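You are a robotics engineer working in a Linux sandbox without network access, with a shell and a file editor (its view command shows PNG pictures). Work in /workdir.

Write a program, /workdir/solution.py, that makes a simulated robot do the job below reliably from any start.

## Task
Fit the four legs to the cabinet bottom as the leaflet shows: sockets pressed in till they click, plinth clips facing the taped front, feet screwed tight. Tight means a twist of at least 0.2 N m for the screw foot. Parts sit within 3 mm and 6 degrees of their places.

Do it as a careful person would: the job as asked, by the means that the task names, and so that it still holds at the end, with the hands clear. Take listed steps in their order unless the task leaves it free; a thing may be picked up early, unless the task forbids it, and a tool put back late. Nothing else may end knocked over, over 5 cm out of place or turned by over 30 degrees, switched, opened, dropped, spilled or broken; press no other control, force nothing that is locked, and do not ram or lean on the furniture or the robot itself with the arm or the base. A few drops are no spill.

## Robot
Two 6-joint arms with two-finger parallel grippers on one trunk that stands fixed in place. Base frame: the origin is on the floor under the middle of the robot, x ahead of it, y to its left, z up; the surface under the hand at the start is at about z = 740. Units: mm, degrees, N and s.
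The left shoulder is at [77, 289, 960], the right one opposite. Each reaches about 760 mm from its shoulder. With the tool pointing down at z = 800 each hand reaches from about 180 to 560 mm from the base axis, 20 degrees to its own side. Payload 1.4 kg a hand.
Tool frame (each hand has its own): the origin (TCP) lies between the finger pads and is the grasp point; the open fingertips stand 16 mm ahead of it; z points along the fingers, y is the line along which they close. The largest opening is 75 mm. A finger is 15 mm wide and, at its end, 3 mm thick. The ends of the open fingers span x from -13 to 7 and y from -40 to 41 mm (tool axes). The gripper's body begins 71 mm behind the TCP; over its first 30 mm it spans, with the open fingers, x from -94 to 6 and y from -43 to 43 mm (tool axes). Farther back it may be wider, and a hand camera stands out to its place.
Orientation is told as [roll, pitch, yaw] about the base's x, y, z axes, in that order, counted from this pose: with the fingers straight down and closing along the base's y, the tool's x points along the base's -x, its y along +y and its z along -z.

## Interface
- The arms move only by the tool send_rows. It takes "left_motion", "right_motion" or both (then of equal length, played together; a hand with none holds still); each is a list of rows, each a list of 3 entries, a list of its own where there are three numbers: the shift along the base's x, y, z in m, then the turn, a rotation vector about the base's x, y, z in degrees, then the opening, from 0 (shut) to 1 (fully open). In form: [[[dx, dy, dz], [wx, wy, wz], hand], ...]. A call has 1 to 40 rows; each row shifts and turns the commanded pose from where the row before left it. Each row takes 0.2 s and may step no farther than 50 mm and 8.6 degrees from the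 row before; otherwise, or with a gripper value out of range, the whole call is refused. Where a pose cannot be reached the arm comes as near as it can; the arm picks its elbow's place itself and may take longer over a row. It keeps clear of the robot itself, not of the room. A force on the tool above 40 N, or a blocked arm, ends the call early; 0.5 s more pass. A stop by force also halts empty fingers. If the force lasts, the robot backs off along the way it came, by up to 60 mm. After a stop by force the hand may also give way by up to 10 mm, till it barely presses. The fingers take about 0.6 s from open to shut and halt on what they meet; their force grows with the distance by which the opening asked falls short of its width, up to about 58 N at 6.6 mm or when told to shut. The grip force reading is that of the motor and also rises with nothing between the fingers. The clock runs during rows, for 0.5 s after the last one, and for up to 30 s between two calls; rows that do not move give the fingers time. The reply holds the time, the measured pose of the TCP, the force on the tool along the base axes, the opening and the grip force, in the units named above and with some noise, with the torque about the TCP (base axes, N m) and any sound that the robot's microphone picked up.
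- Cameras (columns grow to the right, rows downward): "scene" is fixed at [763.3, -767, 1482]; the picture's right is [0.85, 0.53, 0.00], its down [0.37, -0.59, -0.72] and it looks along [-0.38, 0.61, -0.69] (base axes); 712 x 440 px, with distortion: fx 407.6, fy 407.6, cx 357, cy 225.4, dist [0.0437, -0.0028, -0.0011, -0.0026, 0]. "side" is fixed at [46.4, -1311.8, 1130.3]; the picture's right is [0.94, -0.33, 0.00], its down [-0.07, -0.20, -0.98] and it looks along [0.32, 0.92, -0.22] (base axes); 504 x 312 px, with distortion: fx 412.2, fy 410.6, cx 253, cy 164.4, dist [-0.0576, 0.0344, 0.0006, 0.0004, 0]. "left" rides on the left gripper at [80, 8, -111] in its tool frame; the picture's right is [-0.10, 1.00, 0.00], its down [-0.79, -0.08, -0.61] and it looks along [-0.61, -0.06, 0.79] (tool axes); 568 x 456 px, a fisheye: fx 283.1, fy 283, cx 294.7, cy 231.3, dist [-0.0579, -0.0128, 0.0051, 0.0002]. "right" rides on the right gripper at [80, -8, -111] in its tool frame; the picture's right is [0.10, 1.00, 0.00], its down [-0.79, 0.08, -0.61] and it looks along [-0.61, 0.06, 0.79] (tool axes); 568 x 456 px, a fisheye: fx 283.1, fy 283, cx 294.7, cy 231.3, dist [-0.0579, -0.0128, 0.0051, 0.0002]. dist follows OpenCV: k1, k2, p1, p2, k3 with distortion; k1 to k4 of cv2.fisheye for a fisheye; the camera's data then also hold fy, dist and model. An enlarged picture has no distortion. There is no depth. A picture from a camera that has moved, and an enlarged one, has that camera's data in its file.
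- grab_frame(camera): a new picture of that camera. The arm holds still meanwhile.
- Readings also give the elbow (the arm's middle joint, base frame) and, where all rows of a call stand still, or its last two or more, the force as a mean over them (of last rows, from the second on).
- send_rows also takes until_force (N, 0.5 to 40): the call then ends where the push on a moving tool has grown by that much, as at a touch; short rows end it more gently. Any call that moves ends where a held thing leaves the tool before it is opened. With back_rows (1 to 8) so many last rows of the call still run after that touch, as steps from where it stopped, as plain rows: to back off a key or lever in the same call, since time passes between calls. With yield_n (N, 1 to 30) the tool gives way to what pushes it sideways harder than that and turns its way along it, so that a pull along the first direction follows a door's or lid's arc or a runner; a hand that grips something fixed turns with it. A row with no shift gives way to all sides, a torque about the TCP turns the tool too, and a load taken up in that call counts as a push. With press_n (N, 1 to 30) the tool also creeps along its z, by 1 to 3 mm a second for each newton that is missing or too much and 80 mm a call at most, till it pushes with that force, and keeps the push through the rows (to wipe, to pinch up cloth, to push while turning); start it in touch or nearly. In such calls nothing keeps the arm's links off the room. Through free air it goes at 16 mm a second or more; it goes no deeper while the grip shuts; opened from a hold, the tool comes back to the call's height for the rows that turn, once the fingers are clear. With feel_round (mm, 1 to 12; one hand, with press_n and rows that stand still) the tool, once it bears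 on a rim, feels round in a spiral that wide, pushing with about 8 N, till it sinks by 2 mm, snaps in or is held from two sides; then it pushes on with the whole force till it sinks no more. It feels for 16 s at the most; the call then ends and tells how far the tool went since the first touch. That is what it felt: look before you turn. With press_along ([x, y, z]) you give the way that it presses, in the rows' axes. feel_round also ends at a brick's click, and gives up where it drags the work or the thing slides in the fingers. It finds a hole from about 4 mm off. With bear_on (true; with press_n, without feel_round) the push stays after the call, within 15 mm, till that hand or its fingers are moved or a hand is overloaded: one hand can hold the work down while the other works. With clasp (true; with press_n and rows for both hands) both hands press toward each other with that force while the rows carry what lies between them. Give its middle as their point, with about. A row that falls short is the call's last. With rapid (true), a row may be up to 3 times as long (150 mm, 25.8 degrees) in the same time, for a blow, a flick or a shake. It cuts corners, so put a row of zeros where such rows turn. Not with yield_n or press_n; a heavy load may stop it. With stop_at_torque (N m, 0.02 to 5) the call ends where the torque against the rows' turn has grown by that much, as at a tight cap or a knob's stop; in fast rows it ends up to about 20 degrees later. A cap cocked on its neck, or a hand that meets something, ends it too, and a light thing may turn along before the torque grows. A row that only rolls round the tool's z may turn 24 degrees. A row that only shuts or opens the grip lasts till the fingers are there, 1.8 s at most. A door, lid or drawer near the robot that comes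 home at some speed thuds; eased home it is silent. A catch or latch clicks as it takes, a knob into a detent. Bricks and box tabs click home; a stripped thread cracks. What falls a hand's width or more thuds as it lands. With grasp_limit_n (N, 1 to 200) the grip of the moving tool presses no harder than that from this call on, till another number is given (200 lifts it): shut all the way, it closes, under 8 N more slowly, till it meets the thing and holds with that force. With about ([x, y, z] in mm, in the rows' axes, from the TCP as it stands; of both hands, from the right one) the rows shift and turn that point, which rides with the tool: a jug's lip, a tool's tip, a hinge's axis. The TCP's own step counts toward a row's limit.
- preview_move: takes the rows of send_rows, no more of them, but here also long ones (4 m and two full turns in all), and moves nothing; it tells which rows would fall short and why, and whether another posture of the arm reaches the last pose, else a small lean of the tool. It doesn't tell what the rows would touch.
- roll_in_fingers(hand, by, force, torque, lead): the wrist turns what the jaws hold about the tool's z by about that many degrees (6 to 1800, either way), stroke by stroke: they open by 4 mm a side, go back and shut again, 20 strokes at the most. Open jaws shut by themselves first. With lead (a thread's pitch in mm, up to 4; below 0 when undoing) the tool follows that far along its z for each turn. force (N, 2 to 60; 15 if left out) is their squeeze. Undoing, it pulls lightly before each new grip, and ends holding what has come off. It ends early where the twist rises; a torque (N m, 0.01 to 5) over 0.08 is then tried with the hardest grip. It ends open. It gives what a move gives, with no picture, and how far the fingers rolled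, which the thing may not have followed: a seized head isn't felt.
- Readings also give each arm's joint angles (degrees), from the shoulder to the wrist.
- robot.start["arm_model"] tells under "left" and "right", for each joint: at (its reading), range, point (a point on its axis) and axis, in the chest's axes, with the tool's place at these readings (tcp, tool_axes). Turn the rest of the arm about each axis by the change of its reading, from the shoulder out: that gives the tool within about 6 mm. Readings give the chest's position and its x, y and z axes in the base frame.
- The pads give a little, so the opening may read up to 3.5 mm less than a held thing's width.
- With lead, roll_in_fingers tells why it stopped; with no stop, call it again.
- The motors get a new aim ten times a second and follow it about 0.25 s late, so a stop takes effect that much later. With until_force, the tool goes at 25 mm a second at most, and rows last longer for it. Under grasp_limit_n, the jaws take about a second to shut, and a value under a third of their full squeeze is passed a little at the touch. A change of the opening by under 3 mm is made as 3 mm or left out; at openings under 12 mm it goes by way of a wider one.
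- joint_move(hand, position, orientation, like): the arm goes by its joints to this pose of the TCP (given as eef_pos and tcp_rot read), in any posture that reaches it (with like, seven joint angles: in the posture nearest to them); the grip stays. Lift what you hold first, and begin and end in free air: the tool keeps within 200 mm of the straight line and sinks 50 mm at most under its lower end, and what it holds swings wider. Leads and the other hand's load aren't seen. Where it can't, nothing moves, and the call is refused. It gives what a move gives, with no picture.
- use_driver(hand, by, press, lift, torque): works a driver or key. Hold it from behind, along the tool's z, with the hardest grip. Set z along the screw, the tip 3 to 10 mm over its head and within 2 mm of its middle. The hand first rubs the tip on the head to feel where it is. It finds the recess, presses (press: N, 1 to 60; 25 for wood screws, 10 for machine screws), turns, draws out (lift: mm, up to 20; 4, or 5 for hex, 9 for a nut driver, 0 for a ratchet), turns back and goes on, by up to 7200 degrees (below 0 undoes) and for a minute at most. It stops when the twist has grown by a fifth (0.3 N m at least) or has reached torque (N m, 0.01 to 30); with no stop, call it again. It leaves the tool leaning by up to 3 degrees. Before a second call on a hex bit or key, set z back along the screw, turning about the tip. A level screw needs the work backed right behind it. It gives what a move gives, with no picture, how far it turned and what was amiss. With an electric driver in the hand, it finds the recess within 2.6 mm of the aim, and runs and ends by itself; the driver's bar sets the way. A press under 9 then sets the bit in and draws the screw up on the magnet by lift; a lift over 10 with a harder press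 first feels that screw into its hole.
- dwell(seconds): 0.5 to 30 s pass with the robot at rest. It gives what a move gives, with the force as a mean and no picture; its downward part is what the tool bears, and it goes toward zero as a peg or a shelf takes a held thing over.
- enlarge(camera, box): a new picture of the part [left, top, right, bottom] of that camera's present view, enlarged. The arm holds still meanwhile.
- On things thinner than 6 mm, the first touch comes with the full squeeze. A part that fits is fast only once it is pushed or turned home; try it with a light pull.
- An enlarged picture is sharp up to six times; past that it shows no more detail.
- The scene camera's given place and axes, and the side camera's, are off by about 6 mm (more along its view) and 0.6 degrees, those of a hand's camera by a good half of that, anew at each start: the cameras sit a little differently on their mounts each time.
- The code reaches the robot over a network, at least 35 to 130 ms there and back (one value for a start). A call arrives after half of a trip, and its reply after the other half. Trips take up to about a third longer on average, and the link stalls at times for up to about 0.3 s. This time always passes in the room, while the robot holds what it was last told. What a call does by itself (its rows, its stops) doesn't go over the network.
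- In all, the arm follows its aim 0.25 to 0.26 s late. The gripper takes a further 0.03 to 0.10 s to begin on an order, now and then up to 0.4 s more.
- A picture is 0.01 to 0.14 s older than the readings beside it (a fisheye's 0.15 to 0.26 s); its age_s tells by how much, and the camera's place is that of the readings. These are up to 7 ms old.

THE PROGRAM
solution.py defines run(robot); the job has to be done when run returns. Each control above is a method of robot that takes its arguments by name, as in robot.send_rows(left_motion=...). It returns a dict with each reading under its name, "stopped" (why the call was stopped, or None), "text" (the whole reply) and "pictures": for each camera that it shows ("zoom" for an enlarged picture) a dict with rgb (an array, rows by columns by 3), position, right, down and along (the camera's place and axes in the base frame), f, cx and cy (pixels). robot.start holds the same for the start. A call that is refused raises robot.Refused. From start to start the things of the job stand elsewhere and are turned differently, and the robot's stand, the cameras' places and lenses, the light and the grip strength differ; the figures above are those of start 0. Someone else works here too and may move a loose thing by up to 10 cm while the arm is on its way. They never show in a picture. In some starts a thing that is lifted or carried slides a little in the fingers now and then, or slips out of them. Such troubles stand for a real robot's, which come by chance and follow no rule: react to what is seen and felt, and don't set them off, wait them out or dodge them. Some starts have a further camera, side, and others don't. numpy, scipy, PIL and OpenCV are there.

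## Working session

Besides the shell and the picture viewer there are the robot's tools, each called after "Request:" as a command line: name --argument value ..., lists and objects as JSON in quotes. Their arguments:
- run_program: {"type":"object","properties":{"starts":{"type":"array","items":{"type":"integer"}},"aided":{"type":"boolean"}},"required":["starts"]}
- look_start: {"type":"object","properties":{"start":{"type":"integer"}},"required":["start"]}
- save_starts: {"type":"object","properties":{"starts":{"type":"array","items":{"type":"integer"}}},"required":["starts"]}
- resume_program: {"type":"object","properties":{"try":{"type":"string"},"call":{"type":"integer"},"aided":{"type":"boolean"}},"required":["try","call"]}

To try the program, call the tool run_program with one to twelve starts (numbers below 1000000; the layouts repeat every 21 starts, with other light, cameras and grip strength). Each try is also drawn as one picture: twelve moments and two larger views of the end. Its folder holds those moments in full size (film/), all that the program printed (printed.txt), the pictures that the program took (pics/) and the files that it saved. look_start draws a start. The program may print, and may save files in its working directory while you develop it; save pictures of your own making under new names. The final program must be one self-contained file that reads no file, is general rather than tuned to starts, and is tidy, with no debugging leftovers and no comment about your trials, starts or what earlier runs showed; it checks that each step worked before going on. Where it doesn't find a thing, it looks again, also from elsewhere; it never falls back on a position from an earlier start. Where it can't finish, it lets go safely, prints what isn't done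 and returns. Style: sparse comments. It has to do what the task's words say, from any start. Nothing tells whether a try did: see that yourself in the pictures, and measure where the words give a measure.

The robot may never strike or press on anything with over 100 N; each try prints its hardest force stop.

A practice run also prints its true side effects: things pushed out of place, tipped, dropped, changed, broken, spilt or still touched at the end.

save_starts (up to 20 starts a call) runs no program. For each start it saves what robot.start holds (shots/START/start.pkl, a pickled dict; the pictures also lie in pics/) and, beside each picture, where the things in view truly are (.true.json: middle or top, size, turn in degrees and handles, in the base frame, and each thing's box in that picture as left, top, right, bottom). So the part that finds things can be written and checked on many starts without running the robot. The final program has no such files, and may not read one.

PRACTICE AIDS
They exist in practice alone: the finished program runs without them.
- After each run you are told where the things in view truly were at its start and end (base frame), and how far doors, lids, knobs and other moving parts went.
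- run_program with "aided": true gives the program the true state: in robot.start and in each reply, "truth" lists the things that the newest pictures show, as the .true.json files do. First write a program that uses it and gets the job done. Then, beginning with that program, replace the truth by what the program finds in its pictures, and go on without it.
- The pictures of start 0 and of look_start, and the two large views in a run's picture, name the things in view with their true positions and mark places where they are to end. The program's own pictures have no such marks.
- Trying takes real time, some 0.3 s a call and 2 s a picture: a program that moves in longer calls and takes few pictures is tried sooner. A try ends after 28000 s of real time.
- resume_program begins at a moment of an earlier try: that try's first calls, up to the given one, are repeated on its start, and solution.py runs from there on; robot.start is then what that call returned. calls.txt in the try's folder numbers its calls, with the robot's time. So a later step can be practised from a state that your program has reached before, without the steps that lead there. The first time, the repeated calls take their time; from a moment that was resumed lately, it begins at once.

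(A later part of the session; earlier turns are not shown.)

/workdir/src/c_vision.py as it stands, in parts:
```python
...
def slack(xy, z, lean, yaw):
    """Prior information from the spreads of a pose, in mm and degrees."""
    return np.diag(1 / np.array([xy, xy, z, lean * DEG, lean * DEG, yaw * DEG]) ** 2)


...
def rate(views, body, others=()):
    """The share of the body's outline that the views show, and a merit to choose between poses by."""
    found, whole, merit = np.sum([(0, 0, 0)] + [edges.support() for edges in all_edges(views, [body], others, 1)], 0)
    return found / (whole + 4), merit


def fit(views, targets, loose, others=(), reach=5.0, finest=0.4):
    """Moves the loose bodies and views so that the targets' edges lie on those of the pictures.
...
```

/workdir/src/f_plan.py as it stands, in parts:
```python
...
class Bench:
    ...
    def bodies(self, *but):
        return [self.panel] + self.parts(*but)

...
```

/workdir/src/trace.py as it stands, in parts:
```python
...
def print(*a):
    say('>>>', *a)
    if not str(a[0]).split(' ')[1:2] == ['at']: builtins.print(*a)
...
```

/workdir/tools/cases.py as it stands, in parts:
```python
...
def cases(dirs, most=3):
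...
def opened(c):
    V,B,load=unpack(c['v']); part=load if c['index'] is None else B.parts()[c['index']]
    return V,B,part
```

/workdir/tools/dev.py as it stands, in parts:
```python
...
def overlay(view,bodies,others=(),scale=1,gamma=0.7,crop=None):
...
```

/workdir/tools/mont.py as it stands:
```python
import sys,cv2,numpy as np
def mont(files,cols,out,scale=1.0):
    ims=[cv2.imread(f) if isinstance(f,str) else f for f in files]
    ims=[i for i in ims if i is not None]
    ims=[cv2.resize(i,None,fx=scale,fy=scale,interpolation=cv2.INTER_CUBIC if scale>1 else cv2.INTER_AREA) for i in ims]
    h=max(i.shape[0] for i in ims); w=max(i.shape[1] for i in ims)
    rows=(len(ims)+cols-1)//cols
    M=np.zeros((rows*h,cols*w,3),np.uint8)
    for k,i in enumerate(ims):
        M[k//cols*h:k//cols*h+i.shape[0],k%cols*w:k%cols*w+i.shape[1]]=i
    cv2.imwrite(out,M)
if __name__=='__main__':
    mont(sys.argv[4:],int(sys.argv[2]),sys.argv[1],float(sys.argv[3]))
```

```bash
cd /workdir; cat src/f_plan.py src/trace.py
```

```text
# ---------------------------------------------------------------- grasps and plans

FINGER_POINTS = np.array([(x, y, z + 1.1) for z, edge, *faces in FINGER_SECTIONS[1:] for y in faces
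                          for x in np.linspace(edge, 6, int((6 - edge) / 24) + 2)])
BODY_POINTS = np.array([*itertools.product(np.linspace(-98, 9, 5), np.linspace(-47, 47, 5), (-60,)),
                        *itertools.product((-98, -45, 9), (-47, 0, 47), (-90,)),
                        *itertools.product((15, 40, 62), (-16, 16), (-108,)),
                        *((x, y, z) for x, z in ((70, -120), (90, -102), (106, -124), (85, -139)) for y in (-23, 0, 23)),
                        *(circle(34, -170, 6) - 44 * EX)])
HOVER = 45.0
NEVER = 1e6
STEP_COST = 10.0


def hand_points(opening):
    """Points on the outside of the hand, in tool axes."""
    finger = FINGER_POINTS + EY * opening / 2
    return np.vstack([finger, finger * (1, -1, 1), BODY_POINTS])


class Grasp:
    """The tool's pose in a part's frame; only a final grasp leaves the part free to be fitted."""

    def __init__(self, pose, width, opening, final=True, cost=0.0):
        self.pose, self.width, self.opening, self.final, self.cost = pose, width, opening, final, cost
        self.points = apply(pose, hand_points(opening))

    def moved(self, pose):
        return Grasp(pose, self.width, self.opening, self.final, self.cost)


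def hold(point, heading, tilt, pad=(-3, 0, 0)):
    """The tool's pose that lays this spot of the pads beside a point of the part."""
    return tool_pose(point, heading * DEG, tilt * DEG) @ frame(-np.array(pad, float))


def tip_depth(tilt):
    """How far the fingertips reach under the point they hold."""
    points = apply(hold((0, 0, 0), 0, tilt), FINGER_POINTS)
    return -points[abs(points[:, 0]) < 40, 2].min()


def all_grasps(kind):
    """For round parts only one line of closing is listed, as they may be taken at any spin."""
    upright, steep = np.arange(-50, 61, 5), np.r_[-140:-55:5, 60:141:5]
    grasps = []

    def add(width, opening, headings, tilts, point, final=True, cost=0.0, **options):
        for heading, tilt in itertools.product(headings, tilts):
            where = point(tilt) if callable(point) else point
            grasps.append(Grasp(hold(where, heading, tilt, **options), width, opening, final, cost))

    if kind is SOCKET:
        add(38.1, 56, range(30, 360, 60), np.r_[-50:101:5], lambda tilt: (0, 0, 7 + tip_depth(tilt)))
        add(38.1, 56, range(30, 360, 60), np.r_[37:91:3], (0, 0, 22), cost=1.0, pad=(-1, 0, 7))
        add(52, 68, (90, 270), range(-180, 180, 10), (0, 0, 3), False, 2)
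        add(66, 75, (0, 180), range(-180, 180, 10), (0, 0, 3), False, 4)
    elif kind is TUBE:
        # The hexagon has to show in the camera.
        add(32, 56, [0], upright[upright >= 10], (0, 0, 62))
        add(32, 56, [0], upright[upright < 10], (0, 0, 62), cost=2)
        add(32, 56, [0], np.r_[35:66:5], (0, 0, 60), cost=0.3, pad=(-1, 0, 5))
        add(32, 56, [0], np.r_[-55:-30:5], (0, 0, 60), cost=2, pad=(-1, 0, 5))
        add(32, 56, [0], steep, (0, 0, 46), False, 0.5, pad=(-1, 0, 5))
    elif kind is CLIP:
        add(41.4, 60, (70, 90, 110, 250, 270, 290), upright, lambda tilt: (0, 0, 4 + tip_depth(tilt)))
        add(49.8, 68, (0, 180), upright, lambda tilt: (0, -7, 4 + tip_depth(tilt)), cost=1.5)
        add(41.4, 60, (90, 270), steep, (0, 0, 10), False, 1)
        add(49.8, 68, (0, 180), steep, (0, -7, 10), False, 2)
    else:
        add(57.2, 75, [0], upright, (0, 0, 41))
        add(57.2, 75, [0], steep, (0, 0, 39), False, 0.5)
        add(37.4, 60, [0], np.r_[-180:-119:10, 120:171:10], (0, 0, 8), False, 1)

    def clear(grasp):
        inside = apply(inv(grasp.pose), kind.filling)
        fingers = min(FINGERS[side].distance(inside - EY * side * grasp.width / 2).min() for side in (-1, 1))
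        return fingers > -0.5 and PALM.distance(inside).min() > 4

    return [grasp for grasp in grasps if clear(grasp)]


GRASPS = {kind: all_grasps(kind) for kind in KINDS}
SEAT_Z = {SOCKET: 0.0, TUBE: 4.0, CLIP: 27.5, FOOT: 82.0}
ENTRY = {SOCKET: 10.0, TUBE: 23.5, CLIP: 72.5, FOOT: 18.0}      # heights over the seat at the first touch
FIRST_TWIST = 40 * DEG


def is_round(kind):
    return kind in (TUBE, FOOT)


def seats(kind, leg, panel):
    """The poses in which a part is fitted at a leg."""
    count = kind.fold or 24
    return np.array([panel.pose @ level(*leg, SEAT_Z[kind], 2 * np.pi * i / count) for i in range(count)])


class Bench:
    """What is known of the things on the table."""

    def __init__(self):
        self.panel = self.leaflet = None
        self.loose, self.fitted = [], {}

    def parts(self, *but):
        return [part for part in [*self.loose, *self.fitted.values()] if part not in but]

    def bodies(self, *but):
        return [self.panel] + self.parts(*but)

    def missing(self, kind):
        return kind.count - sum(part.kind is kind for part in self.parts())

    def whereabouts(self, kind):
        """Where a part of this kind is likeliest to lie."""
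        return next((part for part in self.loose if part.kind is kind), self.panel).pose

    def on_panel(self):
        return [part for part in self.parts() if (abs(apply(inv(self.panel.pose), part.middle())[:2]) < (132, 150)).all()]

    def move_panel(self, pose):
        """Takes what is on the panel along, and tells how far its corners go."""
        change, corners = pose @ inv(self.panel.pose), apply(self.panel.pose, PANEL.corners)
        for body in [*self.on_panel(), self.panel]:
            body.pose = change @ body.pose
        return np.linalg.norm(apply(change, corners) - corners, axis=1).max()

    def seat_of(self, part, leg):
        """Of the poses that a part may have at this leg, the one nearest to its own."""
        return min(seats(part.kind, leg, self.panel), key=lambda seat: norm(seat[:3, :3] - part.pose[:3, :3]))

    def miss(self, part, leg):
        """How far a part is from its seat: sideways, upward, in lean and in yaw."""
        step = offset(self.seat_of(part, leg), part.pose)
        return np.array([norm(step[:2]), step[2], lean_of(part.pose) / DEG, abs(step[5]) / DEG])

    def away_from(self, pose):
        """The parts that aren't on the upright line through this pose."""
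        return [part for part in self.parts() if norm(part.pose[:2, 3] - pose[:2, 3]) > 10]


class Relief:
    """A height map of what stands on the table, grown sideways by a margin."""

    CELL = 3.0
    ORIGIN = np.array([-60.0, -810.0])
    GRID = np.stack(np.meshgrid(np.arange(-60, 960, CELL), np.arange(-810, 810, CELL), indexing='ij'), -1).astype(np.float32)

    def __init__(self, bench, parts, margin=5, ground=None, floor=PANEL_Z + 1):
        x, y = np.moveaxis(self.GRID, -1, 0)
        heights = np.full(x.shape, floor, np.float32)
        if ground is not None:
            heights[np.hypot(x - ground[0], y - ground[1]) < 80] = min(ground[2], floor)
        if bench.panel and floor < PANEL_Z + 2:
            across, along = self.local(bench.panel.pose)
            heights[(abs(across) < 132) & (abs(along) < 150)] = PANEL_Z
        if bench.leaflet is not None:
            ahead, aside = self.local(bench.leaflet)
            heights = np.where(abs(aside) < 216, np.maximum(heights, np.minimum(TABLE_Z + 1.8 * (ahead + 6), 1010)), heights)
        # The robot's beam and shoulders.
        heights[x < 175] = 880
        heights[np.hypot(x - 60, abs(y) - 300) < 70] = 1300
        for part in parts:
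            points = apply(part.pose, np.r_[part.kind.filling, part.shape.points])
            np.maximum.at(heights, self.cells(points), points[:, 2])
        size = 2 * round(margin / self.CELL) + 1
        self.heights = cv2.dilate(np.float32(heights), cv2.getStructuringElement(cv2.MORPH_ELLIPSE, (size, size)))

    def local(self, pose):
        x, y = self.GRID[:, 0, 0, None] - pose[0, 3], self.GRID[0, :, 1] - pose[1, 3]
        return x * pose[0, 0] + y * pose[1, 0], x * pose[0, 1] + y * pose[1, 1]

    def cells(self, points):
        index = np.rint((points[..., :2] - self.ORIGIN) / self.CELL).astype(int)
        return index[..., 0].clip(0, self.GRID.shape[0] - 1), index[..., 1].clip(0, self.GRID.shape[1] - 1)

    def clearance(self, points):
        """How high the lowest of each set of points is over what lies under it."""
        return (points[..., 2] - self.heights[self.cells(points)]).min(-1)


def grasp_costs(arm, poses, grasps, relief, rise=15):
    """The cost of each grasp at each pose of a part, with the hand coming straight down; NEVER where it can't be."""
    costs = np.full((len(poses), len(grasps)), NEVER, np.float32)
    holds, points = np.array([grasp.pose for grasp in grasps]), np.array([grasp.points for grasp in grasps], np.float32)
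    batch = 12000 // len(grasps) + 1
    for first in range(0, len(poses), batch):
        tools = poses[first:first + batch, None] @ holds
        rows, columns = np.nonzero((tools[..., 2, 2] < -0.45) & (abs(tools[..., 2, 1]) < 0.5))
        tools = tools[rows, columns]
        room = np.minimum(arm.joints_for(tools)[1], arm.joints_for(frame(EZ * rise) @ tools)[1])
        rows, columns, tools, room = (each[room > 0] for each in (rows + first, columns, tools, room))
        M = np.float32(poses[rows])
        gap = relief.clearance(points[columns] @ M[:, :3, :3].transpose(0, 2, 1) + M[:, None, :3, 3])
        lean, roll = np.arccos(-tools[:, 2, 2].clip(-1, 1)), abs(tools[:, 2, 1])
        cost = 40 / (room + 8) + 4 / (gap.clip(0, 12) + 0.5) + 1.5 * lean ** 2 + 3 * roll
        costs[rows, columns] = np.where(gap > 1.5, cost, NEVER)
    return costs


def spun(kind, pose, grasps):
    """Every way to take a part at this pose, each with the number of the listed grasp that it is a turned copy of."""
    if not is_round(kind):
        return list(enumerate(grasps))
    first = np.arctan2(pose[2, 1], pose[2, 0]) if abs(pose[2, 2]) < 0.95 else 0.0
    return [(i, grasp.moved(turn(EZ, first + spin) @ grasp.pose))
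            for spin in np.arange(0, 360, 15) * DEG for i, grasp in enumerate(grasps)]


class Planner:
    """Finds the cheapest way to bring a part of one kind to a leg, by way of set-downs on the panel if need be."""

    def __init__(self, arms, bench, kind):
        self.arms, self.bench, self.panel, self.kind = arms, bench, bench.panel, kind
        self.grasps = GRASPS[kind]
        self.relief = self.stations = self.groups = self.extra = self.table = None
        self.onwards = {}

    def at_seat(self, arm, leg, grasps):
        """The cost of fitting with each grasp, and the seat that it takes."""
        kind, poses = self.kind, seats(self.kind, leg, self.panel)
        relief = Relief(self.bench, self.bench.away_from(poses[0]))
        costs = grasp_costs(arm, poses, grasps, relief, ENTRY[kind] + 12)
        if kind is FOOT:
            costs = np.maximum(costs, grasp_costs(arm, poses @ turn(EZ, -FIRST_TWIST), grasps, relief, ENTRY[kind]))
        if kind is SOCKET:
            costs += 6 * (1 + (poses[:, None] @ np.array([grasp.pose for grasp in grasps]))[..., 2, 2])
        return costs.min(0) + [0 if grasp.final else NEVER for grasp in grasps], poses[costs.argmin(0)]

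    def lay_out(self):
        """Lists the free places on the panel with every way to rest there, and what each grasp costs at each."""
        self.relief, stations, groups, extra = Relief(self.bench, self.bench.parts()), [], [], []
        around = Relief(self.bench, self.bench.parts(), 14)
        for place in itertools.product((-90, -45, 0, 45, 90), (-105, -52, 0, 52, 105)):
            holes = np.linalg.norm(np.array(LEGS) - place, axis=1).min()
            for rest in self.kind.rests[self.kind is SOCKET:2 if self.kind is TUBE else None]:
                upright = abs(rest[2, 2]) > 0.99
                spins = np.arange(0, 360, 15 if upright else 180) * DEG if is_round(self.kind) else [0.0]
                for yaw in [0.0] if is_round(self.kind) and upright else np.arange(0, 360, 15) * DEG:
                    pose = self.panel.pose @ level(*place, 0, yaw) @ rest
                    points = apply(pose, self.kind.filling[::5])
                    if holes > 40 and around.heights[around.cells(points)].max() < PANEL_Z + 2:
                        groups += [len(stations)] * len(spins)
                        extra += [3 * (abs(rest[2, 2]) < 0.7)] * len(spins)
                        stations += [pose @ turn(EZ, spin) for spin in spins]
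        self.stations, self.groups = np.array(stations).reshape(-1, 4, 4), np.array(groups, int)
        self.extra = STEP_COST + np.array(extra)
        own = np.array([grasp.cost for grasp in self.grasps])
        self.table = {arm: grasp_costs(arm, self.stations, self.grasps, self.relief) + own for arm in self.arms}

    def onward(self, leg):
        """What the rest of the way costs from each station, and from each grasp by way of a station."""
        if leg in self.onwards:
            return self.onwards[leg]
        if self.table is None:
            self.lay_out()
        copies = spun(self.kind, np.eye(4), self.grasps)
        held = {arm: np.full(len(self.grasps), NEVER) for arm in self.arms}
        for arm in self.arms:
            np.minimum.at(held[arm], [i for i, _ in copies], self.at_seat(arm, leg, [grasp for _, grasp in copies])[0])
        for _ in range(4):
            costs = np.min([(self.table[arm] + held[arm]).min(1) for arm in self.arms], 0)
            best = np.full(len(costs), NEVER)
            np.minimum.at(best, self.groups, costs)
            rest = best[self.groups] + self.extra
            by_station = {arm: (self.table[arm] + rest[:, None]).min(0, initial=NEVER) for arm in self.arms}
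            held = {arm: np.minimum(held[arm], by_station[arm]) for arm in self.arms}
        self.onwards[leg] = rest, by_station
        return rest, by_station

    def ways(self, part, leg, obstacles):
        """(cost, arm, grasp) for each way to pick the part up for this leg."""
        copies = spun(self.kind, part.pose, self.grasps)
        relief = Relief(self.bench, obstacles, ground=(*part.middle()[:2], part.corners()[:, 2].min()))
        options = []
        for arm in self.arms:
            costs = grasp_costs(arm, part.pose[None], [grasp for _, grasp in copies], relief)[0]
            usable = [(cost + grasp.cost, i, grasp) for cost, (i, grasp) in zip(costs, copies) if cost < NEVER]
            if usable:
                direct = self.at_seat(arm, leg, [grasp for *_, grasp in usable])[0]
                options += [(arm, *each, fitting) for each, fitting in zip(usable, direct)]
        if options and min(cost + fitting for _, cost, _, _, fitting in options) > 1.2 * STEP_COST:
            by_station = self.onward(leg)[1]
            options = [(arm, cost, i, grasp, min(fitting, by_station[arm][i])) for arm, cost, i, grasp, fitting in options]
        return [(cost + rest, arm, grasp) for arm, cost, _, grasp, rest in options if cost + rest < NEVER]

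    def destination(self, arm, grasp, leg):
        """Where to put a held part: (its pose there, whether that is the seat), or None."""
        (direct,), (seat,) = self.at_seat(arm, leg, [grasp])
        if direct < STEP_COST:
            return seat, True
        rest = self.onward(leg)[0]
        spin = np.arctan2(-grasp.pose[0, 1], grasp.pose[1, 1]) if is_round(self.kind) else 0.0
        poses = self.stations @ turn(EZ, -spin)
        costs = grasp_costs(arm, poses, [grasp], self.relief)[:, 0] + rest
        if min(direct, costs.min(initial=NEVER)) >= NEVER:
            return None
        return (seat, True) if direct <= costs.min(initial=NEVER) else (poses[costs.argmin()], False)

    def stroke(self, seat, preferred):
        """How to turn a foot far in one go: (arm, grasp, first yaw, last yaw), the yaws counted from the seat's."""
        step = 5 * DEG
        poses = np.array([raised(seat, -4) @ turn(EZ, step * i) for i in range(72)])
        grasps = [grasp for grasp in self.grasps if grasp.final]
        relief, options = Relief(self.bench, self.bench.away_from(seat), 9), []
        leans = np.array([1 + grasp.pose[2, 2] for grasp in grasps])
        for arm in self.arms:
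            costs = grasp_costs(arm, poses, grasps, relief, 30)
            for most, bonus in ((3.5, 10), (NEVER, 0)):
                runs = np.zeros(len(grasps))
                for i in range(144):
                    runs = (runs + 1) * (costs[i % 72] < most)
                    merits = np.minimum(runs, 40) + bonus + 4 * (arm is preferred) - 8 * leans
                    j = np.where(runs > 4, merits, -NEVER).argmax()
                    if runs[j] > 4:
                        options.append((merits[j], arm, grasps[j], step * i, step * (i - min(runs[j], 46) + 2)))
        if not options:
            raise Trouble('no room to turn the foot')
        return max(options, key=lambda option: option[0])[1:]


import pickle, time, os, traceback, builtins
np.set_printoptions(precision=1, suppress=True, linewidth=200)
T = dict(calls=0, t=0.0, share=0.0, view=None, job=None, truth={}, log=[], t0=time.time(), n=0, stop=None)
OUT = globals().get('OUT', '.')
_f = open(OUT + '/dev.txt', 'w')
def say(*a): builtins.print('%4d %4.0f' % (T['calls'], T['t']), *a, file=_f, flush=True)
def print(*a):
    say('>>>', *a)
    if not str(a[0]).split(' ')[1:2] == ['at']: builtins.print(*a)
def show(d): return np.round(np.r_[d[:3], d[3:] / DEG], 1)
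def where(M): return '(%.1f %.1f %.1f y%.1f l%.1f)' % (*M[:3, 3], yaw_of(M) / DEG, lean_of(M) / DEG)
def hand(arm, M): return '%s(%.0f %.0f %.0f h%.0f t%.0f r%.0f room%.0f)' % (arm.name[0], *M[:3, 3], np.arctan2(-M[0, 1], M[1, 1]) / DEG, np.arctan2(-M[2, 0], -M[2, 2]) / DEG, np.arcsin(M[2, 1]) / DEG, arm.joints_for(M)[1])
def forces(arm): r = arm.link.reply; return 'F%s T%.2f w%.1f' % (np.array(r[arm.name + '_ft_force']), r[arm.name + '_ft_torque'][2], arm.width())
def snap(tag, bodies, others=(), view=None):
    view = view or T['view']; scale = 1.4 if view.model == 'fisheye' else 1
    im = cv2.resize((255 * (view.raw[:, :, ::-1] / 255.) ** 0.7).astype(np.uint8), None, fx=scale, fy=scale, interpolation=cv2.INTER_CUBIC)
    for b in bodies:
        e = Edges(view, b, [o for o in list(bodies) + list(others) if o not in view.riders], 1)
        for u, o in zip(e.uv, e.outer) if e.count else ():
            x, y = np.rint((u + .5) * scale - .5).astype(int); im[max(y, 0):y + 2, max(x, 0):x + 2] = (0, 255, 0) if o else (255, 0, 255)
    cv2.putText(im, '%d %s' % (T['calls'], tag), (5, 20), 0, .7, (0, 0, 255), 2)
    cv2.imwrite(OUT + '/s%04d_%s.jpg' % (T['calls'], tag), im, [cv2.IMWRITE_JPEG_QUALITY, 85])
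def truly(p):
    near = [t for t in T['truth'] if p.kind.name in t['name']]
    if not near: return ''
    t = min(near, key=lambda t: norm(np.array(t['centre']) - p.middle()))
    return 'TRUE d%s y%s t%s' % (np.array(t['centre']) - p.middle(), t['yaw'], t['tilt'])
def hook(owner, name, before=None, after=None):
    raw = owner.__dict__[name]; static = isinstance(raw, staticmethod); f = raw.__func__ if static else raw
    def g(*a, **k):
        s = before(*a, **k) if before else None; r = None
        try:
            r = f(*a, **k); return r
        finally:
            try:
                if after: after(s, r, *a, **k)
            except Exception: say('TRACE', name, traceback.format_exc(limit=-1))
    setattr(owner, name, staticmethod(g) if static else g)
def _called(s, r, self, name, **k):
    T['calls'] += 1; r = r or {}; T['t'] = r.get('t', T['t'])
    if r.get('truth'): T['truth'] = r['truth'] if isinstance(r['truth'], list) else r['truth'].get('things', [])
    if r.get('stopped') or r.get('heard'): say('   !', r.get('stopped') and r['stopped'][:90], r.get('heard') or '')
    T['log'].append((T['calls'], name, k, {a: b for a, b in r.items() if a not in ('pictures', 'text')}))
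def _calling(self, name, **k):
    if T.get('since') and T['t'] - T['since'] > T.get('patience', 330): T['since'] = None; print('OUT OF PATIENCE'); raise Enough
hook(Link, 'call', _calling, _called)
def _looked(s, r, self, *a):
    if r is None: return
    T['view'] = r
    if T['job'].bench.loose or T['job'].bench.fitted:
        with open(OUT + '/views.pkl', 'ab') as f: pickle.dump(dict(call=T['calls'], arm=self.name, pose=r.pose, gain=self.gain, camera=self.camera, width=self.width(), load=self.load and (self.load.kind.name, self.load.pose), bench=benchdata(T['job'].bench), png=cv2.imencode('.png', r.raw)[1], cam=(r.focal, r.centre, r.model, r.dist)), f)
hook(Arm, 'look', None, _looked)
_rate, _fit = rate, fit
def rate(views, body, others=()):
    r = _rate(views, body, others); T['share'], T['rated'] = r[0], body; return r
def share(b, others=()): return '%.2f' % _rate([T['view']], b, others)[0]
def benchdata(B): return dict(panel=B.panel.pose, leaflet=B.leaflet, loose=[(p.kind.name, p.pose) for p in B.loose], fitted=[(k.name, l, p.pose, p.home) for (k, l), p in B.fitted.items()])
def keep(job):
    pickle.dump(dict(bench=benchdata(job.bench), start={k: v for k, v in T['start'].items()}, parked=[a.name for a in job.parked], arm=job.arm.name,
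        arms={a.name: {k: getattr(a, k) for k in ('errors', 'gain', 'camera', 'sights', 'q', 'aim', 'command', 'heading', 'play', 'opening')} for a in job.arms}), open(OUT + '/state%04d.pkl' % T['calls'], 'wb'))
    pickle.dump(T['log'], open(OUT + '/log.pkl', 'wb'))
class Enough(BaseException): pass
def _install(self, kind, leg):
    say('==', kind.name, leg, 'real %.0f' % (time.time() - T['t0'])); keep(self); T['n'] += 1; T['since'] = T['t']
    if T['stop'] and T['stop'](kind, leg): raise Enough
hook(Job, 'install', _install)
hook(Scout, 'calibrate', None, lambda s, r, self, arm, sc: say('calibrated', arm.name, len(arm.sights), arm.sights and '%.2f' % arm.misfit(), self.bench.panel and where(self.bench.panel.pose)))
hook(Scout, 'survey', None, lambda s, r, self, *a: say('survey', a, ' '.join('%s(%.0f %.0f l%.0f)' % (p.kind.name[0], *p.middle()[:2], lean_of(p.pose) / DEG) for p in self.bench.loose)))
hook(Scout, 'follow_panel', lambda self, arm: self.bench.panel.pose, lambda s, r, self, arm: (say('panel', show(offset(s, self.bench.panel.pose)), '%.2f' % T['share']), snap('panel', self.bench.bodies())))
hook(Job, 'choose', lambda *a: time.process_time(), lambda s, r, self, *a: r and say(' choose', where(r[0].pose), hand(r[1], r[0].pose @ r[2].pose), 'w%.0f' % r[2].width, 'cpu %.1f' % (time.process_time() - s)))
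hook(Scout, 'sight_loose', lambda self, arm, p, d: p.pose, lambda s, r, self, arm, p, d: (say(' loose', show(offset(s, p.pose)), share(p, self.bench.bodies(p)), truly(p)), snap('loose', [p], self.bench.bodies(p))))
hook(Job, 'reach_for', None, lambda s, r, self, p, g: say(' reach', r, show(offset(p.pose @ g.pose, self.arm.pose()))))
hook(Job, 'squeeze', None, lambda s, r, self: say(' squeeze', r, forces(self.arm)))
hook(Scout, 'sight_load', lambda arm, v: arm.held(), lambda s, r, arm, v: (say(' load', r, show(offset(s, arm.held())), share(arm.load), truly(Part(arm.load.kind, arm.pose() @ arm.held()))), snap('load', [arm.load])))
hook(Scout, 'sight_seat', None, lambda s, r, self, arm, leg, seat: T['rated'] is not arm.load and (say(' seat', r is not None and show(offset(seat, r)), '%.2f' % T['share'], show(offset(self.bench.panel.pose if arm.load.kind is SOCKET else self.bench.fitted[SOCKET if arm.load.kind is TUBE else TUBE, leg].pose, T['rated'].pose))), snap('load', [arm.load, T['rated']], [b for b in self.bench.parts() if norm(b.pose[:3, 3] - T['rated'].pose[:3, 3]) > 8])))
hook(Planner, 'destination', lambda *a: time.process_time(), lambda s, r, self, arm, g, leg: say(' dest', r and (r[1], where(r[0]), hand(arm, r[0] @ g.pose)), 'cpu %.1f' % (time.process_time() - s)))
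hook(Planner, 'stroke', None, lambda s, r, self, seat, a: r and say(' stroke', hand(r[0], seat @ turn(EZ, r[2]) @ r[1].pose), 'span %.0f' % ((r[2] - r[3]) / DEG)))
def _rel(job, seat): return show(offset(seat, job.arm.pose() @ job.arm.held()))
hook(Job, 'sink', lambda self, seat, *a: (T['calls'], _rel(self, seat)), lambda s, r, self, seat, *a: say(' sink', r, s[1], '->', self.arm.load and _rel(self, seat), 'calls', T['calls'] - s[0], forces(self.arm)))
hook(Job, 'press_in', None, lambda s, r, self, seat: say(' press', r, _rel(self, seat), forces(self.arm)))
def _release(self):
    a = self.arm; say(' release', a.load and where(inv(self.bench.panel.pose) @ a.pose() @ a.held()), forces(a))
hook(Job, 'release', _release)
hook(Job, 'sight_fitted', None, lambda s, r, self, p, leg: (say(' fitted', show(offset(self.bench.seat_of(p, leg), p.pose)), share(p, self.bench.bodies(p)), truly(p)), snap('fitted', [p], self.bench.bodies(p))))
def _tighten(self, *a): T['turning'] = True
hook(Job, 'tighten', _tighten, lambda s, r, self, p, leg: (T.pop('turning'), say(' tight', p.home, '%.1f' % (p.pose[2, 3] - PANEL_Z - 82))))
hook(Arm, 'send', lambda self, *a, **k: (self.pose(), len(self.rows)), lambda s, r, self, *a, **k: T.get('turning') and self.opening == 0 and s[1] != 2 and say('   turn', s[1], show(offset(s[0], self.pose()))[[2, 5]], forces(self)))
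def restore(robot, path):
    D = pickle.load(open(path, 'rb')); K = {k.name: k for k in KINDS}; B = D['bench']
    class F: start = D['start']
    job = Job(F); job.link.robot, job.link.reply = robot, robot.start; T['start'] = D['start']; T['calls'] = int(path[-8:-4])
    for a in job.arms:
        for k, v in D['arms'][a.name].items(): k == 'lag' or setattr(a, k, v)
        if a.name in D['parked']: job.parked.add(a)
        if a.name == D['arm']: job.arm = a
    job.bench.panel, job.bench.leaflet, job.bench.loose = Body(PANEL, B['panel']), B['leaflet'], [Part(K[k], M) for k, M in B['loose']]
    for k, l, M, home in B['fitted']: p = job.bench.fitted[K[k], l] = Part(K[k], M); p.home = home
    job.leaflet_finder = LeafletFinder(job.bench.panel); job.prepare = lambda: None
    done = {key for key, p in job.bench.fitted.items() if p.home}; legs = job.legs; job.legs = lambda kind: [l for l in legs(kind) if (kind, l) not in done]
    return job
def traced(robot, state=None, stop=None):
    T['start'] = robot.start; T['stop'] = stop
    job = T['job'] = restore(robot, state) if state else Job(robot)
    for stage in (job.work, job.clear_away):
        try: stage()
        except (Trouble, np.linalg.LinAlgError) as trouble: print(f'Giving up: {trouble}.')
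        except Enough: pass
        except Exception: print(traceback.format_exc(limit=-4))
    job.report(); keep(job); say('END real %.0f' % (time.time() - T['t0']))
```

```bash
cd /workdir; cat tools/cases.py; cat /tmp/b1.py; cat /tmp/only.py; cat tools/dev.py; cat tools/ed.py; ls runs | tail -30
```

```text
# cases(dirs) -> sightings recorded by the tracer, each with the truth in the bench frame
import re
def cases(dirs, most=3):
    out=[]
    for d in dirs:
        W=views(d); L={n:r for n,_,_,r in pickle.load(open(d+'/log.pkl','rb'))}; seen={}
        for line in open(d+'/dev.txt'):
            m=re.match(r'\s*(\d+)\s+\d+\s+(loose|fitted|load|seat) ',line)
            if not m or int(m[1]) not in W: continue
            n,role=int(m[1]),m[2]; V,B,load=unpack(W[n]); tr=L[n].get('truth') or []
            tr=tr if isinstance(tr,list) else tr.get('things',[])
            def off(p):
                uv,s=V.project(p.middle()[None]); return norm(uv[0]-V.size/2)
            if role=='load': part=load
            elif role=='seat':
                if load.kind is SOCKET: continue
                c=(V.pose@load.pose)[:2,3]; part=min([p for p in B.fitted.values() if p.kind is (SOCKET if load.kind is TUBE else TUBE)],key=lambda p:norm(p.pose[:2,3]-c))
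            else: part=min(B.loose if role=='loose' else list(B.fitted.values())[-1:],key=off)
            key=(role,part.kind.name,tuple(np.round(V.placed(part)[:2,3]/25)))
            seen[key]=seen.get(key,0)+1
            if seen[key]>most: continue
            out.append(dict(d=d,n=n,role=role,v=W[n],kind=part.kind,index=None if role=='load' else B.parts().index(part),truth=tr,line=line.strip()))
    return out
def opened(c):
    V,B,load=unpack(c['v']); part=load if c['index'] is None else B.parts()[c['index']]
    return V,B,part
exec(open('/workdir/tools/dev.py').read()); exec(open('/workdir/tools/cases.py').read())
import sys
if len(sys.argv)>1: exec(open(sys.argv[1]).read())
C=cases(sorted(glob.glob('runs/016_start*')),2); rng=np.random.default_rng(0); R={}
for c in C:
    V,B,p=opened(c); others=B.bodies(p); start=p.pose
    if c['role']=='load':
        fit([V],[p],{p:slack(2,2,3,3)},(),4); pos=rate([V],p)[0]; negs=[]
    else:
        best=max(((lambda t:(fit([V],[t],{t:slack(4,3,2,8)},others,8),rate([V],t,others)[::-1],t)[1:])(Part(p.kind,M)) for M in look_alikes(p.kind,start)[:3]),key=lambda x:x[0][0]); pos=best[0][1]; good=best[1]; negs=[]
        for k in range(3):
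            a=rng.uniform(0,6.28); t=Part(p.kind,frame(np.r_[np.cos(a),np.sin(a),0]*rng.uniform(22,45))@start)
            fit([V],[t],{t:slack(6,2,3,10)},others,8)
            if min(norm(t.middle()-q.middle()) for q in [good,*B.parts(p)] if q.kind is p.kind)>14: negs.append(rate([V],t,others)[0])
    r=R.setdefault((c['kind'].name,c['role']),([],[])); r[0].append((round(pos,2),c['d'].split('start')[1]+':%d'%c['n'])); r[1].extend(negs)
for k,(p,n) in sorted(R.items()): print('%-7s %-6s'%k,len(p),'med %.2f'%np.median([x[0] for x in p]),' '.join('%.2f(%s)'%x for x in sorted(p)[:5]),'| neg',len(n),np.round(np.sort(n)[::-1][:4],2), n and np.median(n).round(2))
_c=cases
def cases(d,m): return [c for c in _c(d,3) if c['kind'] is TUBE]
import sys,glob,json,pickle,time
sys.path.insert(0,'/workdir/tools')
from mont import mont
for _f in sorted(glob.glob('/workdir/src/[a-z]_*.py')): exec(compile(open(_f).read(),_f,'exec'))
np.set_printoptions(precision=2,suppress=True,linewidth=200)
def loadpic(f):
    p=json.load(open(f[:-4]+'.json')); p['rgb']=cv2.imread(f)[:,:,::-1].copy(); return p
def overlay(view,bodies,others=(),scale=1,gamma=0.7,crop=None):
    im=(255*(view.raw[:,:,::-1]/255.)**gamma).astype(np.uint8)
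    im=cv2.resize(im,None,fx=scale,fy=scale,interpolation=cv2.INTER_CUBIC); alluv=[]
    for b in bodies:
        e=Edges(view,b,[o for o in list(bodies)+list(others) if o not in view.riders],1)
        if e.count:
            alluv.append(e.uv)
            for u,o in zip(e.uv,e.outer):
                x,y=np.rint((u+.5)*scale-.5).astype(int); im[max(y,0):y+2,max(x,0):x+2]=(0,255,0) if o else (255,0,255)
    if crop and alluv:
        u=np.vstack(alluv)*scale; c=(u.min(0)+u.max(0))/2; r=max((u.max(0)-u.min(0)).max()*.6,30)
        im=cv2.warpAffine(im,np.array([[crop/2/r,0,crop/2-c[0]*crop/2/r],[0,crop/2/r,crop/2-c[1]*crop/2/r]]),(crop,crop),flags=cv2.INTER_LINEAR)
    return im
def truth(s):
    th={}
    for f in glob.glob(f'/workdir/shots/{s%21}/pics/*.true.json'):
        for t in json.load(open(f))['things']: th[(t['name'],tuple(t['centre']))]=t
    return list(th.values())
class Fake:
    def __init__(self,start): self.start=start
def offline(run):
    D=pickle.load(open(run+'/log.pkl','rb')); D.update(pickle.load(open(run+'/cal.pkl','rb'))); link=Link(Fake(D['start'])); arms={h:Arm(link,h) for h in HANDS}
    for h,a in arms.items():
        for k,v in D['arms'][h].items(): setattr(a,k,v)
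    return D,link,arms
def thick(t,arm,w=75):
    p=dict(rgb=t['raw'],f=t['focal'][0],fy=t['focal'][1],cx=t['centre'][0],cy=t['centre'][1],model=t['model'],dist=t['dist'])
    back=inv(arm.camera)
    v=View(p,t['pose'],arm.gain,[Body(FINGERS[s],back@frame((0,s*w/2,0))) for s in(-1,1)]+[Body(PALM,back)]); v.reading,v.play=t['reading'],t['play']; return v
def truepanel(s):
    t=[t for t in truth(s) if 'panel' in t['name']][0]; return level(*t['centre'][:2],758,t['turn']*DEG if 'turn' in t else t['yaw']*DEG)
def views(d):
    out={}
    with open(d+'/views.pkl','rb') as f:
        try:
            while True: v=pickle.load(f); out[v['call']]=v
        except EOFError: return out
KN={k.name:k for k in KINDS}
def unpack(v):
    """(view, bench, load)"""
    f,c,m,d=v['cam']; back=inv(v['camera']); load=v['load'] and Part(KN[v['load'][0]],v['load'][1])
    V=View(dict(rgb=cv2.imdecode(v['png'],1),f=f[0],fy=f[1],cx=c[0],cy=c[1],model=m,dist=d),v['pose'],v['gain'],[Body(FINGERS[s],back@frame((0,s*v['width']/2,0))) for s in(-1,1)]+[Body(PALM,back)]+([load] if load else []))
    b=v['bench']; B=Bench(); B.panel=Body(PANEL,b['panel']); B.leaflet=b['leaflet']; B.loose=[Part(KN[k],M) for k,M in b['loose']]
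    for k,l,M,h in b['fitted']: p=B.fitted[KN[k],l]=Part(KN[k],M); p.home=h
    return V,B,load
def show(d): return np.round(np.r_[d[:3], d[3:] / DEG], 1)
def edit(p,*pairs):
    p='/workdir/'+p; s=open(p).read()
    for a,b in pairs:
        assert s.count(a)==1,(s.count(a),a); s=s.replace(a,b)
    open(p,'w').write(s)
def between(p,a,b,new):
    p='/workdir/'+p; s=open(p).read(); i=s.index(a); j=s.index(b,i+1); open(p,'w').write(s[:i]+new+s[j:])
004_start10
005_start0
006_start0
006_start1
006_start11
006_start13
006_start14
006_start17
006_start18
006_start19
006_start4
006_start5
006_start7
006_start8
007_start0
008_start0
009_start0
010_start0
011_start0
012_start0
013_start0
014_start0
015_start0
016_start0
016_start13
016_start17
016_start19
016_start4
016_start7
017_start13
```

```bash
cd /workdir; cat > /tmp/c1.py <<'EOF'
exec(open('/workdir/tools/dev.py').read()); exec(open('/workdir/tools/cases.py').read())
C=[c for c in cases(sorted(glob.glob('runs/016_start*')),3) if c['kind'] is FOOT and c['role']=='fitted']
ims=[]
for c in C:
    V,B,p=opened(c); others=B.bodies(p)
    fit([V],[p],{p:slack(2,4,1.5,4)},others,7); s=rate([V],p,others)[0]
    print(c['d'],c['n'],c['line'][:90],round(s,2))
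    im=overlay(V,[p],others); im=cv2.resize(im,(456,456)); cv2.putText(im,'%s %d %.2f'%(c['d'][-2:],c['n'],s),(5,20),0,.7,(0,0,255),2); ims.append(im)
ims=ims[:12]
while len(ims)%4: ims.append(0*ims[0])
cv2.imwrite('v/c1.png',np.vstack([np.hstack(ims[i:i+4]) for i in range(0,len(ims),4)]))
EOF
python3 /tmp/c1.py
```

```text
runs/016_start13 528 528  872  fitted [ 1.4  4.2 20.  -0.4  0.8  0.1] 0.70 TRUE d[ 6.1  5.3 -3. ] y-75.0 t2 0.7
runs/016_start13 538 538  886  fitted [-1.5  4.5 17.7  0.6 -0.7  0.6] 0.77 TRUE d[ 3.5  6.4 -1.7] y-115.0 t1 0.77
runs/016_start13 540 540  890  fitted [-3.4  2.5 16.2  0.8 -0.4 -5.2] 0.79 TRUE d[ 5.3  8.5 -0.2] y-115.0 t1 0.79
runs/016_start13 606 606 1084  fitted [ 0.9  2.5 17.7  0.5  1.   2.3] 0.88 TRUE d[-5.7 11.4 -0.7] y-68.0 t1 0.88
runs/016_start13 608 608 1088  fitted [ 1.2  1.  17.3  0.2  0.9 -4.9] 0.79 TRUE d[-5.9 12.8 -0.3] y-68.0 t1 0.79
runs/016_start13 666 666 1262  fitted [-1.5  0.1  1.8  1.9 -0.3 -5.6] 0.81 TRUE d[-6.6 11.3 -0.8] y-28.0 t2 0.81
runs/016_start13 682 682 1289  fitted [-3.4  2.4 16.3  0.4  0.   1.4] 0.87 TRUE d[ 9.8 21.3 -0.3] y-70.0 t0 0.87
runs/016_start13 685 685 1298  fitted [-1.8  3.1 15.8 -0.6  0.6  0.5] 0.62 TRUE d[ 8.  20.2  0.2] y-70.0 t0 0.62
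runs/016_start13 723 723 1447  fitted [-1.8  3.1 -0.   0.   0.   2.1] 0.19 TRUE d[ 7.3 19.5  0. ] y-30.0 t0 0.32
runs/016_start4 331 331  617  fitted [-3.7  0.8 17.8  0.6 -0.7  0.3] 0.82 TRUE d[ 2.9  7.3 -1.8] y-47.0 t1 0.82
runs/016_start4 333 333  621  fitted [-3.  -0.5 17.2  0.3 -1.1  1.2] 0.92 TRUE d[ 2.4  8.5 -1.2] y-47.0 t1 0.92
runs/016_start4 339 339  630  fitted [-2.7 -0.2 17.3  0.1 -1.   0.5] 0.83 TRUE d[ 3.   9.1 -1.3] y-45.0 t1 0.83
```

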